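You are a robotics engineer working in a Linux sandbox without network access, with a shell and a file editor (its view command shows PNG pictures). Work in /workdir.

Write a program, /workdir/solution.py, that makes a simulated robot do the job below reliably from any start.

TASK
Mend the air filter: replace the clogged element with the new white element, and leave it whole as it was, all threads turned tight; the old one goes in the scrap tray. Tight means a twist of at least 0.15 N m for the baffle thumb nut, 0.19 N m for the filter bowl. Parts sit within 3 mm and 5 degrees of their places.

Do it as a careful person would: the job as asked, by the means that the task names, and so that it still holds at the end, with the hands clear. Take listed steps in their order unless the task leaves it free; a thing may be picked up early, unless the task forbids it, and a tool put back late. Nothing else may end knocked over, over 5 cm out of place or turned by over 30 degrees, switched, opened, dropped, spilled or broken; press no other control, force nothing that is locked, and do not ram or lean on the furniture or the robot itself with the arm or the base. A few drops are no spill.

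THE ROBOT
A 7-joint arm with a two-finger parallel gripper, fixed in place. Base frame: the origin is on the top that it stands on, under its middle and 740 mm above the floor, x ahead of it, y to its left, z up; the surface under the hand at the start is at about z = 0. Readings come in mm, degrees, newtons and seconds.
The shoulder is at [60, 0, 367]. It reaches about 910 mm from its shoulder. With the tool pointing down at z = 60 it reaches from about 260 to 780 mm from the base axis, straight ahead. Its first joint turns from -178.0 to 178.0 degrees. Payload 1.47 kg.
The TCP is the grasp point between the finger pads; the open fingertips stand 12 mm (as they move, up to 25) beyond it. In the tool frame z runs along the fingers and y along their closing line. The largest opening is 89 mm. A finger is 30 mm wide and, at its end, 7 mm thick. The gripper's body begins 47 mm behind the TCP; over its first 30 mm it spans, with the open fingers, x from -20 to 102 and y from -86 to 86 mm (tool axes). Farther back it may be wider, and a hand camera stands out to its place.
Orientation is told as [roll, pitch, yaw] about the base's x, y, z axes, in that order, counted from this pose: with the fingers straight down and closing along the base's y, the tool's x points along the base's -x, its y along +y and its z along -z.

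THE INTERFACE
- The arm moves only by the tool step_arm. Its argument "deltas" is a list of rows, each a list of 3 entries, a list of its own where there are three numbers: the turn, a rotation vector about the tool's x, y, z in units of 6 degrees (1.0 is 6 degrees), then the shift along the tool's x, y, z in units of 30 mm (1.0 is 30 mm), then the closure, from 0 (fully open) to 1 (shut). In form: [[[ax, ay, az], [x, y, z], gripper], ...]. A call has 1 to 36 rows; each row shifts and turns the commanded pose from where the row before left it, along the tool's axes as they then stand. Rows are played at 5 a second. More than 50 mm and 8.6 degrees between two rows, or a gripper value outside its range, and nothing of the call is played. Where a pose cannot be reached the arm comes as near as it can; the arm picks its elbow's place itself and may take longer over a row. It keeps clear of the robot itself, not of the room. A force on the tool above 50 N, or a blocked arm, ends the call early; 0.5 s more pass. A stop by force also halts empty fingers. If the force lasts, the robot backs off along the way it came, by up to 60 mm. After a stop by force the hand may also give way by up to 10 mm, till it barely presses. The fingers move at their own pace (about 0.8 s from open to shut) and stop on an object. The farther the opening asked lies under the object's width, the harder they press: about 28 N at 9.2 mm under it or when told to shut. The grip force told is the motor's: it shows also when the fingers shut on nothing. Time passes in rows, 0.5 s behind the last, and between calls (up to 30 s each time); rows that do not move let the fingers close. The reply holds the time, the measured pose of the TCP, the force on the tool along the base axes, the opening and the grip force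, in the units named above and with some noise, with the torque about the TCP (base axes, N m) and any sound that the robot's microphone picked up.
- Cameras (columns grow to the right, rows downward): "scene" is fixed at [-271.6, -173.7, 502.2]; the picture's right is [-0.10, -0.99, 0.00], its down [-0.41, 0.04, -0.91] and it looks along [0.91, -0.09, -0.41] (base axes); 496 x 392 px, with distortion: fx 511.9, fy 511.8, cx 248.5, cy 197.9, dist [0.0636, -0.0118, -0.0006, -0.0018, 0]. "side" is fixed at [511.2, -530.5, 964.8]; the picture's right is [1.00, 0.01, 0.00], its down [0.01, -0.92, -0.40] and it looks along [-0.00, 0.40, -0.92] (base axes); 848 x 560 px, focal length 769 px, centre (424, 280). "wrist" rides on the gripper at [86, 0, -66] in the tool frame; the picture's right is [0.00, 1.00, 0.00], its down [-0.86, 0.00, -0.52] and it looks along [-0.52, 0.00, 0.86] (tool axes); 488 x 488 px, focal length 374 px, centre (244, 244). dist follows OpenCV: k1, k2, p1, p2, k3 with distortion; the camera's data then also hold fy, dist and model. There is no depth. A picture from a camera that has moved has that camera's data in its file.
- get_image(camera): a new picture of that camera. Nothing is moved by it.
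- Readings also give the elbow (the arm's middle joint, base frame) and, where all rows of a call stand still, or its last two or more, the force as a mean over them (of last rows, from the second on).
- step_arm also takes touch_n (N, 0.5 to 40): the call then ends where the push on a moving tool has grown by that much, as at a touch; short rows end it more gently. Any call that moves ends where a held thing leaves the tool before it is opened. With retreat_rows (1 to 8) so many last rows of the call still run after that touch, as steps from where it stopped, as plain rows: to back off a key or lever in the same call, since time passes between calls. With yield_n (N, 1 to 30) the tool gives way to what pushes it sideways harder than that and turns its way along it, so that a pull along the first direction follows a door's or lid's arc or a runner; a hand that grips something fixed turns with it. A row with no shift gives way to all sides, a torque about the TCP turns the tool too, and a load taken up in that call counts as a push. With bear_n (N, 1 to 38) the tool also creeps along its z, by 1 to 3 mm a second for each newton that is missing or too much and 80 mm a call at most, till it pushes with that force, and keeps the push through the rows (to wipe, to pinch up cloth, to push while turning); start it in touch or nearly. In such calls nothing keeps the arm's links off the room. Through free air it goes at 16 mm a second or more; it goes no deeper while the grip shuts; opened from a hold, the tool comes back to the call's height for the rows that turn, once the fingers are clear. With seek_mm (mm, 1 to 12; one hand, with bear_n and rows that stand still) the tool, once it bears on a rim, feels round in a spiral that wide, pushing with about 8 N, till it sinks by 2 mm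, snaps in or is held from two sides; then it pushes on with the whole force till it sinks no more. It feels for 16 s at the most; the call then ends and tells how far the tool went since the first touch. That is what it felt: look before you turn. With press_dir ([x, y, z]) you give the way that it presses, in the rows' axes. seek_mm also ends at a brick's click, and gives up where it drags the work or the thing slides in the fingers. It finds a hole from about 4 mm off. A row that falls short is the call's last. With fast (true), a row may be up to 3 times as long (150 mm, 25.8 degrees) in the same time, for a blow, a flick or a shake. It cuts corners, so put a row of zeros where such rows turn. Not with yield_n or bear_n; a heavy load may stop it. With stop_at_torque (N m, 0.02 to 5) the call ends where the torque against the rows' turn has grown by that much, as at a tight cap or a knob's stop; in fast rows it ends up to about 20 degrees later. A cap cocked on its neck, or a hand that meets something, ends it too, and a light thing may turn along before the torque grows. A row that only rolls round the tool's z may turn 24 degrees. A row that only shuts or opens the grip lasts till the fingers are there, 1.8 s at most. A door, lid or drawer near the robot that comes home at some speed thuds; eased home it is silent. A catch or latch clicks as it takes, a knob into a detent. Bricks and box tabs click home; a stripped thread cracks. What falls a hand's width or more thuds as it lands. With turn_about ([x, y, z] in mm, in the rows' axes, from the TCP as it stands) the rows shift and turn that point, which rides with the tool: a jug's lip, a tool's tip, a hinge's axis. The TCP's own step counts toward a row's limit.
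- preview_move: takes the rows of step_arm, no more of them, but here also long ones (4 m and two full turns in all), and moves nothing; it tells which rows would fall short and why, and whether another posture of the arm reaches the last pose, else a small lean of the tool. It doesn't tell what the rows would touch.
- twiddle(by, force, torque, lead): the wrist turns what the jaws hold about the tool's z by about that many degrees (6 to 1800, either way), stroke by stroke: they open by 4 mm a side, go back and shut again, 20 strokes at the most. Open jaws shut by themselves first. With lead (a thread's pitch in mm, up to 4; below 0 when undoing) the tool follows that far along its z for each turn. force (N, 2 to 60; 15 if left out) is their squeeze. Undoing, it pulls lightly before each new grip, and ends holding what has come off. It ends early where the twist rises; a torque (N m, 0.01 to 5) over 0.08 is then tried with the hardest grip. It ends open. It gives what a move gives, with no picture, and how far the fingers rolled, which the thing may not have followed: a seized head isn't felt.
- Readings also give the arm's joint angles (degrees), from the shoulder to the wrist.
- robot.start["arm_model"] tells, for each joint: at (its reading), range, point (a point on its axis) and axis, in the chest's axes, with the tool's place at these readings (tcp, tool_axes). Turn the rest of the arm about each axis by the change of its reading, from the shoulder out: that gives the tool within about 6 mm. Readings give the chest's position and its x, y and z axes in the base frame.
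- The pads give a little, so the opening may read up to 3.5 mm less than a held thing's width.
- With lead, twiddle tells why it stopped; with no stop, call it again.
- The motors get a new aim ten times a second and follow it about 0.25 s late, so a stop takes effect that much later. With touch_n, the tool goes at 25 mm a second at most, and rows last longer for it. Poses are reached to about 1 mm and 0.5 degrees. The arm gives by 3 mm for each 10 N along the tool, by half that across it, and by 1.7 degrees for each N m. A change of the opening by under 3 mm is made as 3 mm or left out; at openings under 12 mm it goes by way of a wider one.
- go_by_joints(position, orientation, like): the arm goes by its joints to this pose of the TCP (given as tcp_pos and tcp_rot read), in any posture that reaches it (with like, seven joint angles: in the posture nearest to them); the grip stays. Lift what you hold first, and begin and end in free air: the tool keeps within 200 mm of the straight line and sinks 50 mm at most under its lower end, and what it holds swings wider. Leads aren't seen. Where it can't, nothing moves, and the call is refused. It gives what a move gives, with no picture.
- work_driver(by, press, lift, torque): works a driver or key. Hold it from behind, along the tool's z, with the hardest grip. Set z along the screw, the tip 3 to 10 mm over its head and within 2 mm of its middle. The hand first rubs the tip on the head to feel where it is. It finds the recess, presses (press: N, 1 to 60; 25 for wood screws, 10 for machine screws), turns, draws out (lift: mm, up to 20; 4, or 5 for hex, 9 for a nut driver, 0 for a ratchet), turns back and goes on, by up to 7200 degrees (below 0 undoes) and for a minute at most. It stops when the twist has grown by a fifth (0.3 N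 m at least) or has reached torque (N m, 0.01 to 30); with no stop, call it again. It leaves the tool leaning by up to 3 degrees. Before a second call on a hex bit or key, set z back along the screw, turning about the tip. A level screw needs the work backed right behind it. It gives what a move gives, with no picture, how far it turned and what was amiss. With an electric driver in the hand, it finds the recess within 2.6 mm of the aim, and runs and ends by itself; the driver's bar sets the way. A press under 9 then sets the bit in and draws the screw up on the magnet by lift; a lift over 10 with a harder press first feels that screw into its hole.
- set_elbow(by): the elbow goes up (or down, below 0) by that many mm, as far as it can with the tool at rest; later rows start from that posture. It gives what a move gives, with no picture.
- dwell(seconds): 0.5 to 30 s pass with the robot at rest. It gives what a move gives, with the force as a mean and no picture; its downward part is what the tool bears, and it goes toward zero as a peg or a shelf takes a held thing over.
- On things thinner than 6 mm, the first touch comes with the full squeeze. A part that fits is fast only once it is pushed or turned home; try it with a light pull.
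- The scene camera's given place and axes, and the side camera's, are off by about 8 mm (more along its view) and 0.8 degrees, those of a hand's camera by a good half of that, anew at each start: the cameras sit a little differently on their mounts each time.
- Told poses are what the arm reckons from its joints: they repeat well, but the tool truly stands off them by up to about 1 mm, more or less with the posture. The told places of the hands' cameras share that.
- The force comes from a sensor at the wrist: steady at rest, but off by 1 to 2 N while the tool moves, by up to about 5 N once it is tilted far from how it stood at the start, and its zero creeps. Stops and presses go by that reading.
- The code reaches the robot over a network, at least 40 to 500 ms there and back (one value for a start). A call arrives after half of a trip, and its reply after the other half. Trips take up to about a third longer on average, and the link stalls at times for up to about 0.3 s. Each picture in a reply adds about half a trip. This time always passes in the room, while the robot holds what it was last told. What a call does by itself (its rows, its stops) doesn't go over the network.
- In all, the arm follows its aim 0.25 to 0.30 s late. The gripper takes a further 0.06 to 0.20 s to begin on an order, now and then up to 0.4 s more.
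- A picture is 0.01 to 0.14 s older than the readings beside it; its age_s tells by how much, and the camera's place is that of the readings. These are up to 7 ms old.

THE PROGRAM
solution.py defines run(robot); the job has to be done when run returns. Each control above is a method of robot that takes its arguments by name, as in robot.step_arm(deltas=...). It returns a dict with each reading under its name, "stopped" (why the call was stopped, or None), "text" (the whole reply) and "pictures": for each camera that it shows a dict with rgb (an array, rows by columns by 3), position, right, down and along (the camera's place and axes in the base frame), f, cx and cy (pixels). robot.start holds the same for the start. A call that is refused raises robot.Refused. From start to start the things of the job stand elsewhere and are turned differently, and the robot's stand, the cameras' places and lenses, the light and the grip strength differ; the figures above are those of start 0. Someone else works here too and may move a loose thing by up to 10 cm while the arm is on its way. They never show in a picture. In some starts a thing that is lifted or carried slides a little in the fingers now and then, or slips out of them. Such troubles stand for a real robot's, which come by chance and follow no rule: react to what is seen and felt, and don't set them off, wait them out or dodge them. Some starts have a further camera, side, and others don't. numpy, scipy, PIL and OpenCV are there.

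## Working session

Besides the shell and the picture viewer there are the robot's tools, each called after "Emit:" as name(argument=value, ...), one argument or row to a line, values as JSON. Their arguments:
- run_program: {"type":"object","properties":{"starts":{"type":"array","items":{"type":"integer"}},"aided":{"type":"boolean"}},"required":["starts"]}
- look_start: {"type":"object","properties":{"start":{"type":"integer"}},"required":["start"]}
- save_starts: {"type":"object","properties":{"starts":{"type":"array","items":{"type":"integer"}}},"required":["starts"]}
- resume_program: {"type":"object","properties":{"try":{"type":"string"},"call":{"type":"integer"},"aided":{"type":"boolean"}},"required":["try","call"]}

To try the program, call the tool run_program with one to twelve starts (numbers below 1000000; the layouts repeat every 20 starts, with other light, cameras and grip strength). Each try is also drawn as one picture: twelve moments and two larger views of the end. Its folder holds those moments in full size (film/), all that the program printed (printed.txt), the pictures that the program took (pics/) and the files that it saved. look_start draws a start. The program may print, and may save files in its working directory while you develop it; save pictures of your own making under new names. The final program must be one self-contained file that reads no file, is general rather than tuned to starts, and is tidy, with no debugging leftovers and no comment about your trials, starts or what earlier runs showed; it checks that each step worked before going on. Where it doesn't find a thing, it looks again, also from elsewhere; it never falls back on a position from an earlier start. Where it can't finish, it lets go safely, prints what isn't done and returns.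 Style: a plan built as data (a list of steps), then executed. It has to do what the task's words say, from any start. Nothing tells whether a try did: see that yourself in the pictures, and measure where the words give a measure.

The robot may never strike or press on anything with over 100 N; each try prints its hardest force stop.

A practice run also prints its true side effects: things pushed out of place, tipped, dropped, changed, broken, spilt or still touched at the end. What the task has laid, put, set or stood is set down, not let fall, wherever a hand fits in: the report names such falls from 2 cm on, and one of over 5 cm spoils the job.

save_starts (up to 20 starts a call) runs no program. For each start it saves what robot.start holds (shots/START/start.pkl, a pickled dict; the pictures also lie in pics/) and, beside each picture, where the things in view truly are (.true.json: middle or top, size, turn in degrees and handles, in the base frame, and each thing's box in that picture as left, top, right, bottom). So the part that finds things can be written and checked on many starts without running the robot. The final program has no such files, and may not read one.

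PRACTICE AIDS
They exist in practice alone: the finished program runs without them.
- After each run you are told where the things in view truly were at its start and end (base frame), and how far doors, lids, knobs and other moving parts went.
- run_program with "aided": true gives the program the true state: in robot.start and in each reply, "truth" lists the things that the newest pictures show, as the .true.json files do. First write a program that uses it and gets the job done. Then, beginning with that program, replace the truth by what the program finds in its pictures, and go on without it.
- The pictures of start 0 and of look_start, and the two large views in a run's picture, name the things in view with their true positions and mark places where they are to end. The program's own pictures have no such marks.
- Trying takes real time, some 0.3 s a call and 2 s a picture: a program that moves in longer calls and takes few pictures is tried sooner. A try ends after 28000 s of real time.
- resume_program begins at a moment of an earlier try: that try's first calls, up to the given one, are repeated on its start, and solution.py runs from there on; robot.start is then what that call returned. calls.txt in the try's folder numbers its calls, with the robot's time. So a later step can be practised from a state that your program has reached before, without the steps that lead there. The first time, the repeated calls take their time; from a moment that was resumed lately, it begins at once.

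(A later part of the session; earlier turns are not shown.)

```bash
cd /workdir; cat dev/p1_world.py; cat dev/p3_arm.py
```

```text
"""Replace the element of a bench-mounted air filter.

The bowl and the thumb nut are unscrewed and parked, the clogged element goes
into the scrap tray, the white one goes on the stud, and nut and bowl are
screwed back to a measured torque. Things are found by fitting their outlines
to the hand camera's pictures. Lengths are in mm, angles in degrees.
"""
from collections import namedtuple
from dataclasses import dataclass, field

import cv2
import numpy as np
from scipy.optimize import least_squares
from scipy.spatial import ConvexHull
from scipy.spatial.transform import Rotation


class Mishap(Exception):
    """A step did not go as it should; it may be tried again."""


# ---------------------------------------------------------------- geometry

UP = np.array([0.0, 0.0, 1.0])


def rotation(roll=0.0, pitch=0.0, yaw=0.0):
    return Rotation.from_euler("xyz", [roll, pitch, yaw], degrees=True).as_matrix()


def at_height(point, z):
    return np.array([point[0], point[1], z], float)


def apart(a, b):
    """Distance between two points as seen from above."""
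    return float(np.hypot(a[0] - b[0], a[1] - b[1]))


def bearing(vector):
    return float(np.degrees(np.arctan2(vector[1], vector[0])))


def grid(xs, ys, zs):
    """All points with these coordinates; pairs of values give a box's corners."""
    return np.stack(np.meshgrid(xs, ys, zs), -1).reshape(-1, 3).astype(float)


def lathe(*profile, sides=40):
    """Points on circles round the z axis, one circle for each (radius, z)."""
    a = np.linspace(0, 2 * np.pi, sides, endpoint=False)
    return np.vstack([np.c_[r * np.cos(a), r * np.sin(a), np.full(sides, z)] for r, z in profile])


@dataclass
class Pose:
    """A frame; calling it carries points from that frame into its parent."""
    origin: np.ndarray
    axes: np.ndarray = field(default_factory=lambda: np.eye(3))

    def __call__(self, points):
        return np.asarray(points) @ self.axes.T + self.origin

    def __matmul__(self, other):
        return Pose(self(other.origin), self.axes @ other.axes)

    def inverse(self):
        return Pose(-self.origin @ self.axes, self.axes.T)

    def moved(self, shift, turn=(0, 0, 0), pivot=(0, 0, 0)):
        """Shifted, and turned by a rotation vector about one of its own points."""
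        axes = Rotation.from_rotvec(np.array(turn, float), degrees=True).as_matrix() @ self.axes
        return Pose(self(pivot) + shift - axes @ pivot, axes)

    @property
    def tilt(self):
        return float(np.degrees(np.arccos(np.clip(self.axes[2, 2], -1, 1))))


# ---------------------------------------------------------------- the things

@dataclass(eq=False)
class Outline:
    """A convex solid that stands out from its surroundings in one tone."""
    solid: np.ndarray
    tone: str
    sign: int = 1               # 1: more of the tone inside, -1: less, 0: either
    behind: np.ndarray = None   # a solid that hides the outline
    within: np.ndarray = None   # a solid against which alone it shows
    facing: int = 0             # for a flat outline, the side (in z) from which it shows


@dataclass(eq=False)
class Part:
    """A round part; its origin is the middle of its foot and z is its axis."""
    name: str
    outlines: list
    body: np.ndarray
    height: float
    mark: float                 # height of the patch by which it is first noticed
    mark_size: float
    shades: tuple               # the range of its brightness
    width: float                # where it is gripped
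    grip: float                 # height of the TCP over the foot
    side_grip: float            # the same when it is taken up from lying on its side
    seat: float                 # height of the foot in the whole filter
    mouth: float                # height of the foot where it can first catch on a rim
    rests: tuple                # the tilts at which it can rest
    pitch: float = 0.0
    thread: float = 0.0         # length of the thread
    tight: float = 0.0          # torque that the task asks for, N m

    @property
    def girth(self):
        return 2 * self.body[:, 0].max()

    def lowest(self, pose):
        return pose(self.body)[:, 2].min()


def element(name, outline, shades):
    ends = [Outline(lathe((radius, z)), "light", sign, facing=side)
            for radius, sign in ((7.8, -1), (15, 0)) for z, side in ((36, 1), (0, -1))]
    return Part(name, [outline, *ends], TUBE, height=36, mark=22, mark_size=30, shades=shades,
                width=30, grip=38, side_grip=31, seat=54, mouth=103, rests=(0, 90))


COLLAR = lathe((26.9, 14.3), (26.9, 34.8))
GLASS = lathe((25, 34.8), (25, 70), (19, 81), (7, 86))
NIPPLE = lathe((4.3, 90), (4.3, 98.6))
HEXAGON = lathe((6.5, 85), (6.5, 91))
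FLANGE = lathe((18.3, 0), (18.3, 1.4), (12, 6))
KNOB = lathe((11.5, 6), (11.5, 17.5), (10.9, 19))
TUBE = lathe((15, 0), (15, 36))
PLATE = grid((-70, 70), (-45, 45), (0, 8))
HEAD = grid((-34, 34), (-34, 34), (8, 58))
PORTS = grid((-48, 48), (-26, 26), (8, 38))
TRAY = grid((-55, 55), (-45, 45), (0, 30))
TRAY_WALLS = ([grid((50 * s, 55 * s), (-45, 45), (0, 30)) for s in (-1, 1)]
              + [grid((-55, 55), (40 * s, 45 * s), (0, 30)) for s in (-1, 1)])
TRAY_FLOOR = 4.0
PLATE_TOP = 8.0
STUD_TOP = 103.0

BOWL = Part("filter bowl",
            [Outline(COLLAR, "blue", behind=GLASS), Outline(GLASS, "blue", -1, within=COLLAR),
             Outline(NIPPLE, "light", -1, behind=HEXAGON)],
            np.vstack([lathe((25, 0)), COLLAR, GLASS, NIPPLE]), height=98, mark=25, mark_size=30,
            shades=(0, 255), width=50, grip=60, side_grip=62, seat=46, mouth=58, rests=(0, 93),
            pitch=3.0, thread=6.2, tight=0.19)
NUT = Part("baffle thumb nut",
           [Outline(FLANGE, "light", -1, behind=KNOB), Outline(KNOB, "light", -1, behind=FLANGE)],
           np.vstack([FLANGE, KNOB]), height=19, mark=8, mark_size=34, shades=(0, 70),
           width=24.5, grip=31.5, side_grip=15, seat=90, mouth=103, rests=(0, 110, 180),
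           pitch=1.0, thread=6.3, tight=0.15)
OLD = element("clogged element", Outline(TUBE, "brown"), (0, 120))
NEW = element("white element", Outline(TUBE, "colour", 0), (65, 255))

FILTER_OUTLINES = [Outline(PLATE - BOWL.seat * UP, "green", -1,
                           behind=np.vstack([HEAD - BOWL.seat * UP, BOWL.body])), *BOWL.outlines]
TRAY_OUTLINES = [Outline(TRAY, "red")]

# The leaflet leans back from its foot line, the x axis; its face has dark drawings on paper.
LEAFLET_FACE = Pose(np.zeros(3), rotation(roll=62))
LEAFLET = np.vstack([LEAFLET_FACE(grid((-210, 210), (0, 300), [0])), grid((-210, 210), [195], [0])])
LEAFLET_INK = LEAFLET_FACE(np.vstack([
    grid((-165, -135, -105), (158, 172), [0]), grid((-150, -125), [200], [0]),
    grid((-30, 0, 30), (20, 34), [0]), grid((-10, 12), [65], [0]),
    grid((92, 104, 178, 190), (32, 78), [0])]))
LEAFLET_PAPER = LEAFLET_FACE(np.vstack([
    grid((-195, -175, -85, -72), (15, 50, 90), [0]), grid((-45, 48), (75, 110), [0]),
    grid((-52, 55, 90, 192), (150, 185, 215), [0]), grid((-170, -95, -30, 110), [240], [0]),
    grid((20, 100, 190), [280], [0])]))
LEAFLET_FRONT = grid(np.linspace(-190, 190, 12), (-8, -16), [0])


# ---------------------------------------------------------------- the arm

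DOWN = np.diag([-1.0, 1.0, -1.0])
SHOULDER = np.array([60.0, 0.0, 367.0])
FULL_OPENING = 88.9
WRIST_SWING = 120.0     # the last joint stays within this of its middle
STROKE = 2 * WRIST_SWING / 360
MOST_STROKES = 18
ROWS_PER_CALL = 36


@dataclass
class Aim:
    """A pose of the tool. Its yaw is not wrapped, so it also tells how the wrist is wound."""
    point: np.ndarray
    yaw: float
    pitch: float = 0.0
    roll: float = 0.0

    @staticmethod
    def at(point, wrist=0.0, pitch=0.0):
        return Aim(np.array(point, float), bearing(point - SHOULDER) + 180 - wrist, pitch)

    @property
    def wrist(self):
        return Aim.at(self.point).yaw - self.yaw

    @property
    def pose(self):
        return Pose(self.point, rotation(self.roll, self.pitch, self.yaw) @ DOWN)

    @property
    def angles(self):
        return np.array([self.yaw, self.pitch, self.roll])

    def with_height(self, z):
        return Aim(at_height(self.point, z), self.yaw, self.pitch)

    def raised(self, by):
        return self.with_height(self.point[2] + by)

    def toward(self, other, share):
        return Aim(self.point + share * (other.point - self.point),
                   *(self.angles + share * (other.angles - self.angles)))


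def fingertip(opening):
    """How far the fingertips stand beyond the TCP; they swing on 55 mm links."""
    return np.sqrt(55.0 ** 2 - (opening / 2 - 9.0) ** 2) - 30.0


def finger_solids(opening):
    """Pads, fingers and knuckles in the tool's frame."""
    tip, gap = fingertip(opening), opening / 2
    return [grid((-half, 0, half), (side * (gap + inner), side * (gap + outer)), (tip - near, tip - far))
            for half, inner, outer, near, far in ((15, 0, 7, 0, 20), (15, 0, 11, 20, 45), (17, 3, 42, 45, 95))
            for side in (-1, 1)]


HAND_BODY = np.vstack([
    grid((-20, 0, 20), (-50, -25, 25, 50), [-47]), grid((68, 86, 104), (-17, 17), (-47, -85)),
    grid((-65, -40), (-20, 20), (-70, -140)), lathe((50, -110), (50, -180), (55, -260), sides=12)])


class Arm:
    """Moves the tool from aim to aim and keeps track of the commanded pose."""

    def __init__(self, robot):
        self.robot = robot
        self.reading = robot.start
        self.aim = self.measured
        self.closure = float(np.clip(1 - self.width / FULL_OPENING, 0, 1))

    @property
    def measured(self):
        point = np.array(self.reading["tcp_pos"], float)
        roll, pitch, yaw = self.reading["tcp_rot"]
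        wound = Aim.at(point, self.reading["joint angles"][6]).yaw
        return Aim(point, yaw + 360 * round((wound - yaw) / 360), pitch, roll)

    @property
    def width(self):
        return self.reading["width"]

    @property
    def twist(self):
        """Torque against a clockwise turn, seen from above."""
        return self.reading["wrist_torque"][2]

    def rows(self, start, goal, speed, turn_speed):
        """Rows along a straight line; speeds are per second."""
        turn = goal.angles - start.angles
        leaning = np.abs(np.r_[start.angles[1:], goal.angles[1:]]).max() > 1e-6
        if leaning or apart(start.point, goal.point) > 1e-6 or abs(goal.point[2] - start.point[2]) > 3:
            turn_speed = min(turn_speed, 41)
        seconds = max(np.linalg.norm(goal.point - start.point) / speed, np.linalg.norm(turn) / turn_speed)
        count = max(1, int(np.ceil(5 * seconds)))
        poses = [start.toward(goal, i / count).pose for i in range(count + 1)]
        steps = [a.inverse() @ b for a, b in zip(poses, poses[1:])]
        return [[(Rotation.from_matrix(step.axes).as_rotvec(degrees=True) / 6).tolist(),
                 (step.origin / 30).tolist(), self.closure] for step in steps]

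    def still_rows(self, count):
        return [[[0, 0, 0], [0, 0, 0], self.closure]] * count

    def play(self, goals, speed=200, turn_speed=115, **options):
        """Go through the aims; tells why the arm stopped early, if it did."""
        rows = []
        for start, goal in zip([self.aim, *goals], goals):
            rows += self.still_rows(1 if rows else 0) + self.rows(start, goal, speed, turn_speed)
        for i in range(0, len(rows), ROWS_PER_CALL):
            self.reading = self.robot.step_arm(deltas=rows[i:i + ROWS_PER_CALL], **options)
            if self.reading["stopped"]:
                break
        self.aim, stopped = goals[-1], self.reading["stopped"]
        if "bear_n" in options or "touch_n" in options and stopped:
            self.aim = self.aim.with_height(self.measured.point[2])
        if self.is_off(self.aim, 6, 3) or stopped and "touch_n" not in options:
            self.aim = self.measured
        return stopped

    def is_off(self, aim, distance, angle):
        actual = self.measured
        return (np.linalg.norm(actual.point - aim.point) > distance
                or np.abs(actual.angles - aim.angles).max() > angle)

    def turn(self, *goals, **speeds):
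        """Go through the aims, whether or not the hand holds on to something fixed."""
        stopped = self.play(goals, **speeds)
        if stopped or self.is_off(goals[-1], 6, 3):
            raise Mishap(stopped or "the arm does not reach there")

    def move(self, *goals, **speeds):
        """Go through the aims in free air."""
        self.turn(*goals, **speeds)
        self.trim()

    def feel(self, goal, force, speed=25):
        """Move up or down until the tool meets something; tells whether it did."""
        return bool(self.play([goal], speed, touch_n=force))

    def trim(self):
        """In free air, take out what the commanded pose has drifted."""
        if self.is_off(self.aim, 0.9, 0.45):
            goal, self.aim = self.aim, self.aim.toward(self.measured, 0.8)
            self.play([goal], speed=25)

    def press(self, force, **options):
        self.reading = self.robot.step_arm(deltas=self.still_rows(6), bear_n=force, **options)
        self.aim = self.measured if options else self.aim.with_height(self.measured.point[2])

    def open_to(self, width):
        self.closure = float(np.clip(1 - width / FULL_OPENING, 0, 1))
        self.reading = self.robot.step_arm(deltas=self.still_rows(1))

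    def unfold(self, aim):
        """Go to an aim in free air, ending with the elbow up."""
        posture = [bearing(aim.point - SHOULDER), 0, 0, 105, 0, 75, aim.wrist]
        try:
            self.reading = self.robot.go_by_joints(
                position=aim.point.tolist(), orientation=[0, 0, (aim.yaw + 180) % 360 - 180], like=posture)
            self.aim = self.measured
        except self.robot.Refused:
            self.move(aim)
```

```bash
cd /workdir; cat dev/p2_vision.py
```

```text
# ---------------------------------------------------------------- pictures

TONES = {
    "light": lambda r, g, b: (r + g + b) / 3,
    "colour": lambda r, g, b: np.dstack([(r + g + b) / 3, 3 * g - 1.5 * (r + b)]),
    "blue": lambda r, g, b: b - (r + g) / 2,
    "green": lambda r, g, b: 3 * g - 1.5 * (r + b),
    "red": lambda r, g, b: r - (g + b) / 2,
    "brown": lambda r, g, b: 400 * (np.minimum(r, g) - b) / (r + g + b + 30),
    "is mat": lambda r, g, b: (2 * g - r - b) / (r + g + b + 20) > 0.058,
    "is blue": lambda r, g, b: (b - np.maximum(r, g)) / (b + 20) > 0.36,
    "is red": lambda r, g, b: (r - np.maximum(g, b)) / (r + 20) > 0.3,
}
MIN_CONTRAST = 8.0


class View:
    """One picture with its camera. The mount is the camera's error: a shift and a turn."""

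    def __init__(self, picture, mount=np.zeros(6)):
        self.rgb = cv2.GaussianBlur(np.asarray(picture["rgb"], np.float32), (0, 0), 0.7)
        axes = np.array([picture[k] for k in ("right", "down", "along")], float).T
        self.told = Pose(np.array(picture["position"], float), axes)
        self.focal = picture["f"]
        self.centre = np.array([picture["cx"], picture["cy"]]) - 0.5
        self.clear = np.ones(self.rgb.shape[:2], np.float32)
        self.tones = {}
        self.remount(mount)

    def remount(self, mount):
        self.camera = self.told @ Pose(np.zeros(3)).moved(mount[:3], mount[3:])

    def project(self, points):
        local = (points - self.camera.origin) @ self.camera.axes
        return local[..., :2] / np.maximum(local[..., 2:], 5.0) * self.focal + self.centre

    def on_plane(self, pixels, z):
        flat = (np.atleast_2d(pixels) - self.centre) / self.focal
        rays = np.c_[flat, np.ones(len(flat))] @ self.camera.axes.T
        eye = self.camera.origin
        return eye + rays * (z - eye[2]) / np.minimum(rays[:, 2:], -0.02)

    def scale(self, point):
        """Pixels per mm at a point."""
        return self.focal / max((point - self.camera.origin) @ self.camera.axes[:, 2], 20.0)

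    def cover(self, solid, grow=0):
        """Mask of the pixels that a convex solid takes up."""
        hull = cv2.convexHull(self.project(solid).round().astype(np.int32))
        mask = cv2.fillConvexPoly(np.zeros_like(self.clear), hull, 1.0)
        return cv2.polylines(mask, [hull], True, 1.0, 2 * grow) if grow else mask

    def hide(self, solid, grow):
        self.clear *= 1 - self.cover(solid, grow)

    def tone(self, name):
        if name not in self.tones:
            self.tones[name] = TONES[name](*np.moveaxis(self.rgb, 2, 0)).astype(np.float32)
        return self.tones[name]

    def shows(self, pixels):
        return sample(self.clear, pixels) > 0.99

    def read(self, name, points):
        """A tone where these points appear; NaN where they are out of sight."""
        pixels = self.project(points)
        return np.where(self.shows(pixels), sample(self.tone(name), pixels), np.nan)

    def blobs(self, name):
        """The pixels of each patch of a mask, the largest patch first."""
        mask = cv2.morphologyEx(self.tone(name).astype(np.uint8), cv2.MORPH_CLOSE, np.ones((3, 3)))
        _, labels, stats, _ = cv2.connectedComponentsWithStats(mask)
        order = 1 + np.argsort(-stats[1:, cv2.CC_STAT_AREA])[:8]
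        return [np.argwhere(labels == i)[:, ::-1] for i in order if stats[i, cv2.CC_STAT_AREA] > 25]


def sample(image, pixels):
    where = np.ascontiguousarray(pixels, np.float32).reshape(len(pixels), -1, 2)
    return cv2.remap(image, where, None, cv2.INTER_LINEAR).reshape(pixels.shape[:-1] + image.shape[2:])


def mean_seen(values, doubt=1e-6):
    """Mean over the last axis of what is not NaN; doubt pulls sparse means to zero."""
    return np.nansum(values, -1) / (np.isfinite(values).sum(-1) + doubt)


# ---------------------------------------------------------------- fitting outlines

Fit = namedtuple("Fit", "pose score")

# How far a rough pose may be off: along x, y, z and about x, y, z.
LEVEL = (10, 10, 0.1, 0.01, 0.01, 15)
PLUMB = (0.2, 0.2, 5, 0.01, 0.01, 0.01)
FREE = (10, 10, 3, 5, 5, 15)


def best(fits):
    return max(fits, key=lambda found: found.score, default=Fit(None, 0.0))


def contour(view, outline, pose):
    """The visible points of an outline, in the thing's frame, with normals in the picture."""
    nothing = np.empty((0, 3)), np.empty((0, 2))
    eye = pose.inverse()(view.camera.origin) - outline.solid.mean(0)
    if outline.facing and outline.facing * eye[2] < 0.25 * np.linalg.norm(eye):
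        return nothing
    corners = view.project(pose(outline.solid))
    first = cv2.convexHull(corners.astype(np.float32), returnPoints=False)[:, 0]
    second = np.roll(first, -1)
    sides = corners[second] - corners[first]
    lengths = np.linalg.norm(sides, axis=1) + 1e-9
    ends = np.r_[0, np.cumsum(lengths)]
    along = np.linspace(0, ends[-1], int(np.clip(ends[-1] / 2.5, 12, 120)), endpoint=False)
    k = np.searchsorted(ends, along, "right") - 1
    share = ((along - ends[k]) / lengths[k])[:, None]
    points = outline.solid[first[k]] * (1 - share) + outline.solid[second[k]] * share
    pixels = view.project(pose(points))
    normals = np.c_[sides[k, 1], -sides[k, 0]] / lengths[k, None]
    normals *= np.sign(((pixels - corners[first].mean(0)) * normals).sum(1))[:, None]
    seen = view.shows(pixels + 2 * normals) & view.shows(pixels - 2 * normals)
    if outline.behind is not None:
        seen &= sample(view.cover(pose(outline.behind)), pixels + 1.5 * normals) < 0.5
    if outline.within is not None:
        seen &= sample(view.cover(pose(outline.within)), pixels + 2.5 * normals) > 0.5
    return points[seen], normals[seen]


def contours(views, outlines, pose):
    for view in views:
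        for outline in outlines:
            points, normals = contour(view, outline, pose)
            if len(points):
                yield view, outline, points, normals


def contrast(outline, inside, outside):
    if outline.tone == "colour":
        return np.linalg.norm(inside - outside, axis=-1)
    return outline.sign * (inside - outside) if outline.sign else np.abs(inside - outside)


def trace(views, outlines, pose, reach):
    """Edges within reach (mm) of the outlines, and how many points were tried."""
    traces, tried = [], 0
    for view, outline, points, normals in contours(views, outlines, pose):
        pixels = view.project(pose(points))
        span = np.ceil(max(2.0, reach * view.scale(pose(points[0])))) + 1
        steps = np.arange(-span, span + 0.1, 0.5)
        profile = sample(view.tone(outline.tone), pixels[:, None] + steps[:, None] * normals[:, None])
        drop = contrast(outline, profile[:, :-4], profile[:, 4:])
        before, peak, after = drop[:, :-2], drop[:, 1:-1], drop[:, 2:]
        edges = (peak > MIN_CONTRAST) & (peak >= before) & (peak > after)
        merit = edges * np.tanh(peak / 40) * np.exp(-(steps[3:-3] / span) ** 2)
        places = steps[3:-3] + 0.25 * (before - after) / np.minimum(before - 2 * peak + after, -1e-6)
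        offsets, good = places[np.arange(len(points)), merit.argmax(1)], edges.any(1)
        traces.append((view, points[good], normals[good], (pixels + offsets[:, None] * normals)[good]))
        tried += len(points)
    return traces, tried


def misfit(traces, pose):
    """Distances in pixels from the outlines to their edges."""
    return np.concatenate([[]] + [((view.project(pose(points)) - edges) * normals).sum(1)
                                  for view, points, normals, edges in traces])


def fit(views, outlines, pose_of, spreads, reaches=(4, 2, 1)):
    """Fit the unknowns of pose_of, each zero give or take its spread, to the pictures.

    Returns the unknowns and the share of the outlines that then lies on edges.
    """
    values = np.zeros(len(spreads))
    for reach in reaches:
        traces, _ = trace(views, outlines, pose_of(values), reach)
        values = least_squares(lambda x: np.r_[misfit(traces, pose_of(x)), x / spreads], values,
                               loss="soft_l1", f_scale=0.4 * reach, max_nfev=12).x
    traces, tried = trace(views, outlines, pose_of(values), 1.5)
    return values, np.sum(np.abs(misfit(traces, pose_of(values))) < 1.3) / max(tried, 40)


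def slide(views, outlines, pose, span, step):
    """The level shift of a pose that suits the pictures best, and its score from 0 to 1."""
    offsets = np.arange(-span, span + 0.1, step)
    shifts = grid(offsets, offsets, [0])
    scores, count = np.zeros(len(shifts)), 0
    for view, outline, points, normals in contours(views, outlines, pose):
        points, normals = pose(points[::2]), normals[::2]
        pixels = view.project(points + shifts[:, None])
        gap = normals * max(1.5, 0.8 * step * view.scale(points[0]))
        tone = view.tone(outline.tone)
        drop = contrast(outline, sample(tone, pixels - gap), sample(tone, pixels + gap))
        scores += (np.tanh(drop / 40) * view.shows(pixels + gap) * view.shows(pixels - gap)).sum(1)
        count += len(points)
    return Fit(pose.moved(shifts[scores.argmax()]), scores.max() / max(count, 20))


# ---------------------------------------------------------------- finding things

def on_bench(point):
    return 200 < apart(point, (0, 0)) < 900


def filter_candidates(views):
    """Places where a blue collar seems to stand over the mat, the likeliest first."""
    found = []
    for view in views:
        for blob in view.blobs("is blue"):
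            near = view.on_plane(blob.mean(0), BOWL.seat + BOWL.mark)[0]
            if not on_bench(near) or not 150 < len(blob) / view.scale(near) ** 2 < 2500:
                continue
            away = at_height(near - view.camera.origin, 0)
            pose = Pose(at_height(near, BOWL.seat) + 18 * away / np.linalg.norm(away))
            pose, score = slide([view], BOWL.outlines, pose, 21, 3)
            around = lathe((95, 0), sides=24) + at_height(pose.origin, 0)
            score += mean_seen(np.concatenate([v.read("is mat", around) for v in views]), 4)
            found.append((score, pose.origin))
    places = []
    for _, place in sorted(found, key=lambda item: -item[0]):
        if all(apart(place, other) > 70 for other in places):
            places.append(place)
    return places


def find_filter(views):
    """The pose of the seated bowl, turned as the filter's plate is, or None."""
    for place in filter_candidates(views)[:3]:
        tries = [slide(views, FILTER_OUTLINES, Pose(place, rotation(yaw=yaw)), 12, 4)
                 for yaw in range(0, 180, 6)]
        pose, _, share = calibrate(views, best(tries).pose, (8, 5, 3, 2))
        if share > 0.5:
            return pose
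    return None


def calibrate(views, rough, reaches):
    """Fit the filter's place and the hand camera's mount together.

    Seen from over the filter, a turn of the camera about the vertical can't be told
    from one of the filter, so only its two level turns are fitted.
    """
    right = np.array([1.0, 0.0, 0.0])
    across = np.cross(right, UP @ views[0].told.axes)

    def mount_of(x):
        return np.r_[x[3:6], x[6] * right + x[7] * across]

    def pose_of(x):
        for view in views:
            view.remount(mount_of(x))
        return rough.moved((x[0], x[1], 0), (0, 0, x[2]))

    values, share = fit(views, FILTER_OUTLINES, pose_of, [30, 30, 10, 2, 2, 2, 0.2, 0.2], reaches)
    return pose_of(values), mount_of(values), share


def find_tray(views):
    for view in views:
        for blob in view.blobs("is red")[:2]:
            points = view.on_plane(blob, 20)[:, :2].astype(np.float32)
            middle, sides, yaw = cv2.minAreaRect(points)
            if min(sides) < 55 or max(sides) > 170:
                continue
            tries = [slide(views, TRAY_OUTLINES, Pose(at_height(middle, 0), rotation(yaw=yaw + turn)), 28, 4)
                     for turn in (0, 90)]
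            rough = best(tries).pose

            def pose_of(x):
                return rough.moved((x[0], x[1], 0), (0, 0, x[2]))

            values, share = fit(views, TRAY_OUTLINES, pose_of, [30, 30, 30], (10, 5, 2))
            if share > 0.4:
                return pose_of(values)
    return None


def find_leaflet(views, centre):
    """The pose of the leaflet that stands facing this place, or None."""
    marks = np.vstack([LEAFLET_INK, LEAFLET_PAPER, LEAFLET_FRONT])
    cuts = np.cumsum([len(LEAFLET_INK), len(LEAFLET_PAPER)])

    def best_of(yaws, origin, xs, ys):
        top = (-np.inf, None, None)
        for yaw in yaws:
            axes = rotation(yaw=yaw)
            origins = Pose(origin, axes)(grid(xs, ys, [0]))
            points = origins[:, None] + marks @ axes.T
            light, mat = (np.split(np.stack([v.read(name, points) for v in views], 2), cuts, 1)
                          for name in ("light", "is mat"))
            ink, paper, _ = (a.reshape(len(origins), -1) for a in light)
            level = mean_seen(paper)[:, None] + 1
            score = (mean_seen(np.clip(3 - 4 * ink / level, -1, 1) - 2 * mat[0].reshape(ink.shape), 4)
                     + mean_seen(np.clip(5 * paper / level - 3, -1, 1) - 2 * mat[1].reshape(paper.shape), 4)
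                     + mean_seen(mat[2].reshape(len(origins), -1), 4)) / 3
            if score.max() > top[0]:
                top = (score.max(), origins[score.argmax()], yaw)
        return top

    _, origin, yaw = best_of(range(0, 360, 4), at_height(centre, 0),
                             np.arange(-280, 281, 14), np.arange(50, 351, 10))
    score, origin, yaw = best_of(yaw + np.arange(-4, 4.1), origin,
                                 np.arange(-20, 21, 4), np.arange(-12, 13, 2))
    return Pose(origin, rotation(yaw=yaw)) if score > 0.6 else None


def patches(view, part, ignored):
    """Pixels where a round patch of the part's tone and size stands out, the clearest first."""
    outline = part.outlines[0]
    usable = view.clear.copy()
    for solid in ignored:
        usable *= 1 - view.cover(solid)
    size = part.mark_size * view.scale(view.on_plane(view.centre, part.mark)[0])
    response = np.zeros_like(usable)
    for sigma in (0.2 * size, 0.4 * size):
        weight = cv2.GaussianBlur(usable, (0, 0), sigma) + 1e-4
        for channel in cv2.split(view.tone(outline.tone)):
            smooth = cv2.GaussianBlur(channel * usable, (0, 0), sigma) / weight
            xx, yy, xy = (cv2.Sobel(smooth, -1, *order) * sigma ** 2 for order in ((2, 0), (0, 2), (1, 1)))
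            roundness = np.sqrt(np.maximum(xx * yy - xy * xy, 0))
            response = np.maximum(response, roundness * usable * (outline.sign * (xx + yy) <= 0))
    peaks = np.argwhere((response == cv2.dilate(response, np.ones((int(size),) * 2))) & (response > 8))
    return peaks[np.argsort(-response[tuple(peaks.T)])][:8, ::-1]


def resting_poses(part, tilts, mark):
    """The ways in which a part can rest with its mark over a point of a surface."""
    for tilt in tilts:
        for yaw in range(0, 360, 20) if tilt % 180 else [0]:
            pose = Pose(np.zeros(3), rotation(pitch=tilt, yaw=yaw))
            yield pose.moved(mark - at_height(pose(part.mark * UP), part.lowest(pose)))


def settle(views, part, rough, spreads=LEVEL):
    """Fit a part near a rough pose, which may be off by the spreads: three shifts, three turns."""
    def pose_of(x):
        return rough.moved(x[:3], x[3:], part.mark * UP)

    values, share = fit(views, part.outlines, pose_of, spreads)
    return Fit(pose_of(values), share)


def find_height(views, part, pose, rises, span=0, spreads=PLUMB):
    """The best fit of a part that is raised from a pose by one of the rises."""
    rough = best([slide(views, part.outlines, pose.moved(rise * UP), span, 2) for rise in rises])
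    return settle(views, part, rough.pose, spreads)


def has_shade(views, part, pose):
    pixels = np.concatenate([view.tone("light")[view.cover(pose(part.body)) * view.clear > 0] for view in views])
    return len(pixels) > 0 and part.shades[0] <= np.median(pixels) <= part.shades[1]


def find_part(views, part, tilts, ground, ignored):
    """Fits of a loose part wherever something like it shows in these pictures."""
    marks, tries = [], []
    for view in views:
        for pixel in patches(view, part, ignored):
            mark = view.on_plane(pixel, part.mark)[0]
            if on_bench(mark) and all(apart(mark, other) > 12 for other in marks):
                marks.append(mark)
    for mark in marks:
        tries.append(best([slide(views, part.outlines, pose, 3 * round(3 + 0.12 * part.width), 3)
                           for pose in resting_poses(part, tilts, at_height(mark, ground(mark)))]))
    tries = [found for found in tries if found.score > 0.25 and has_shade(views, part, found.pose)]
    tries.sort(key=lambda found: -found.score)
    return [settle(views, part, found.pose, LEVEL if len(tilts) == 1 else FREE) for found in tries[:6]]
```

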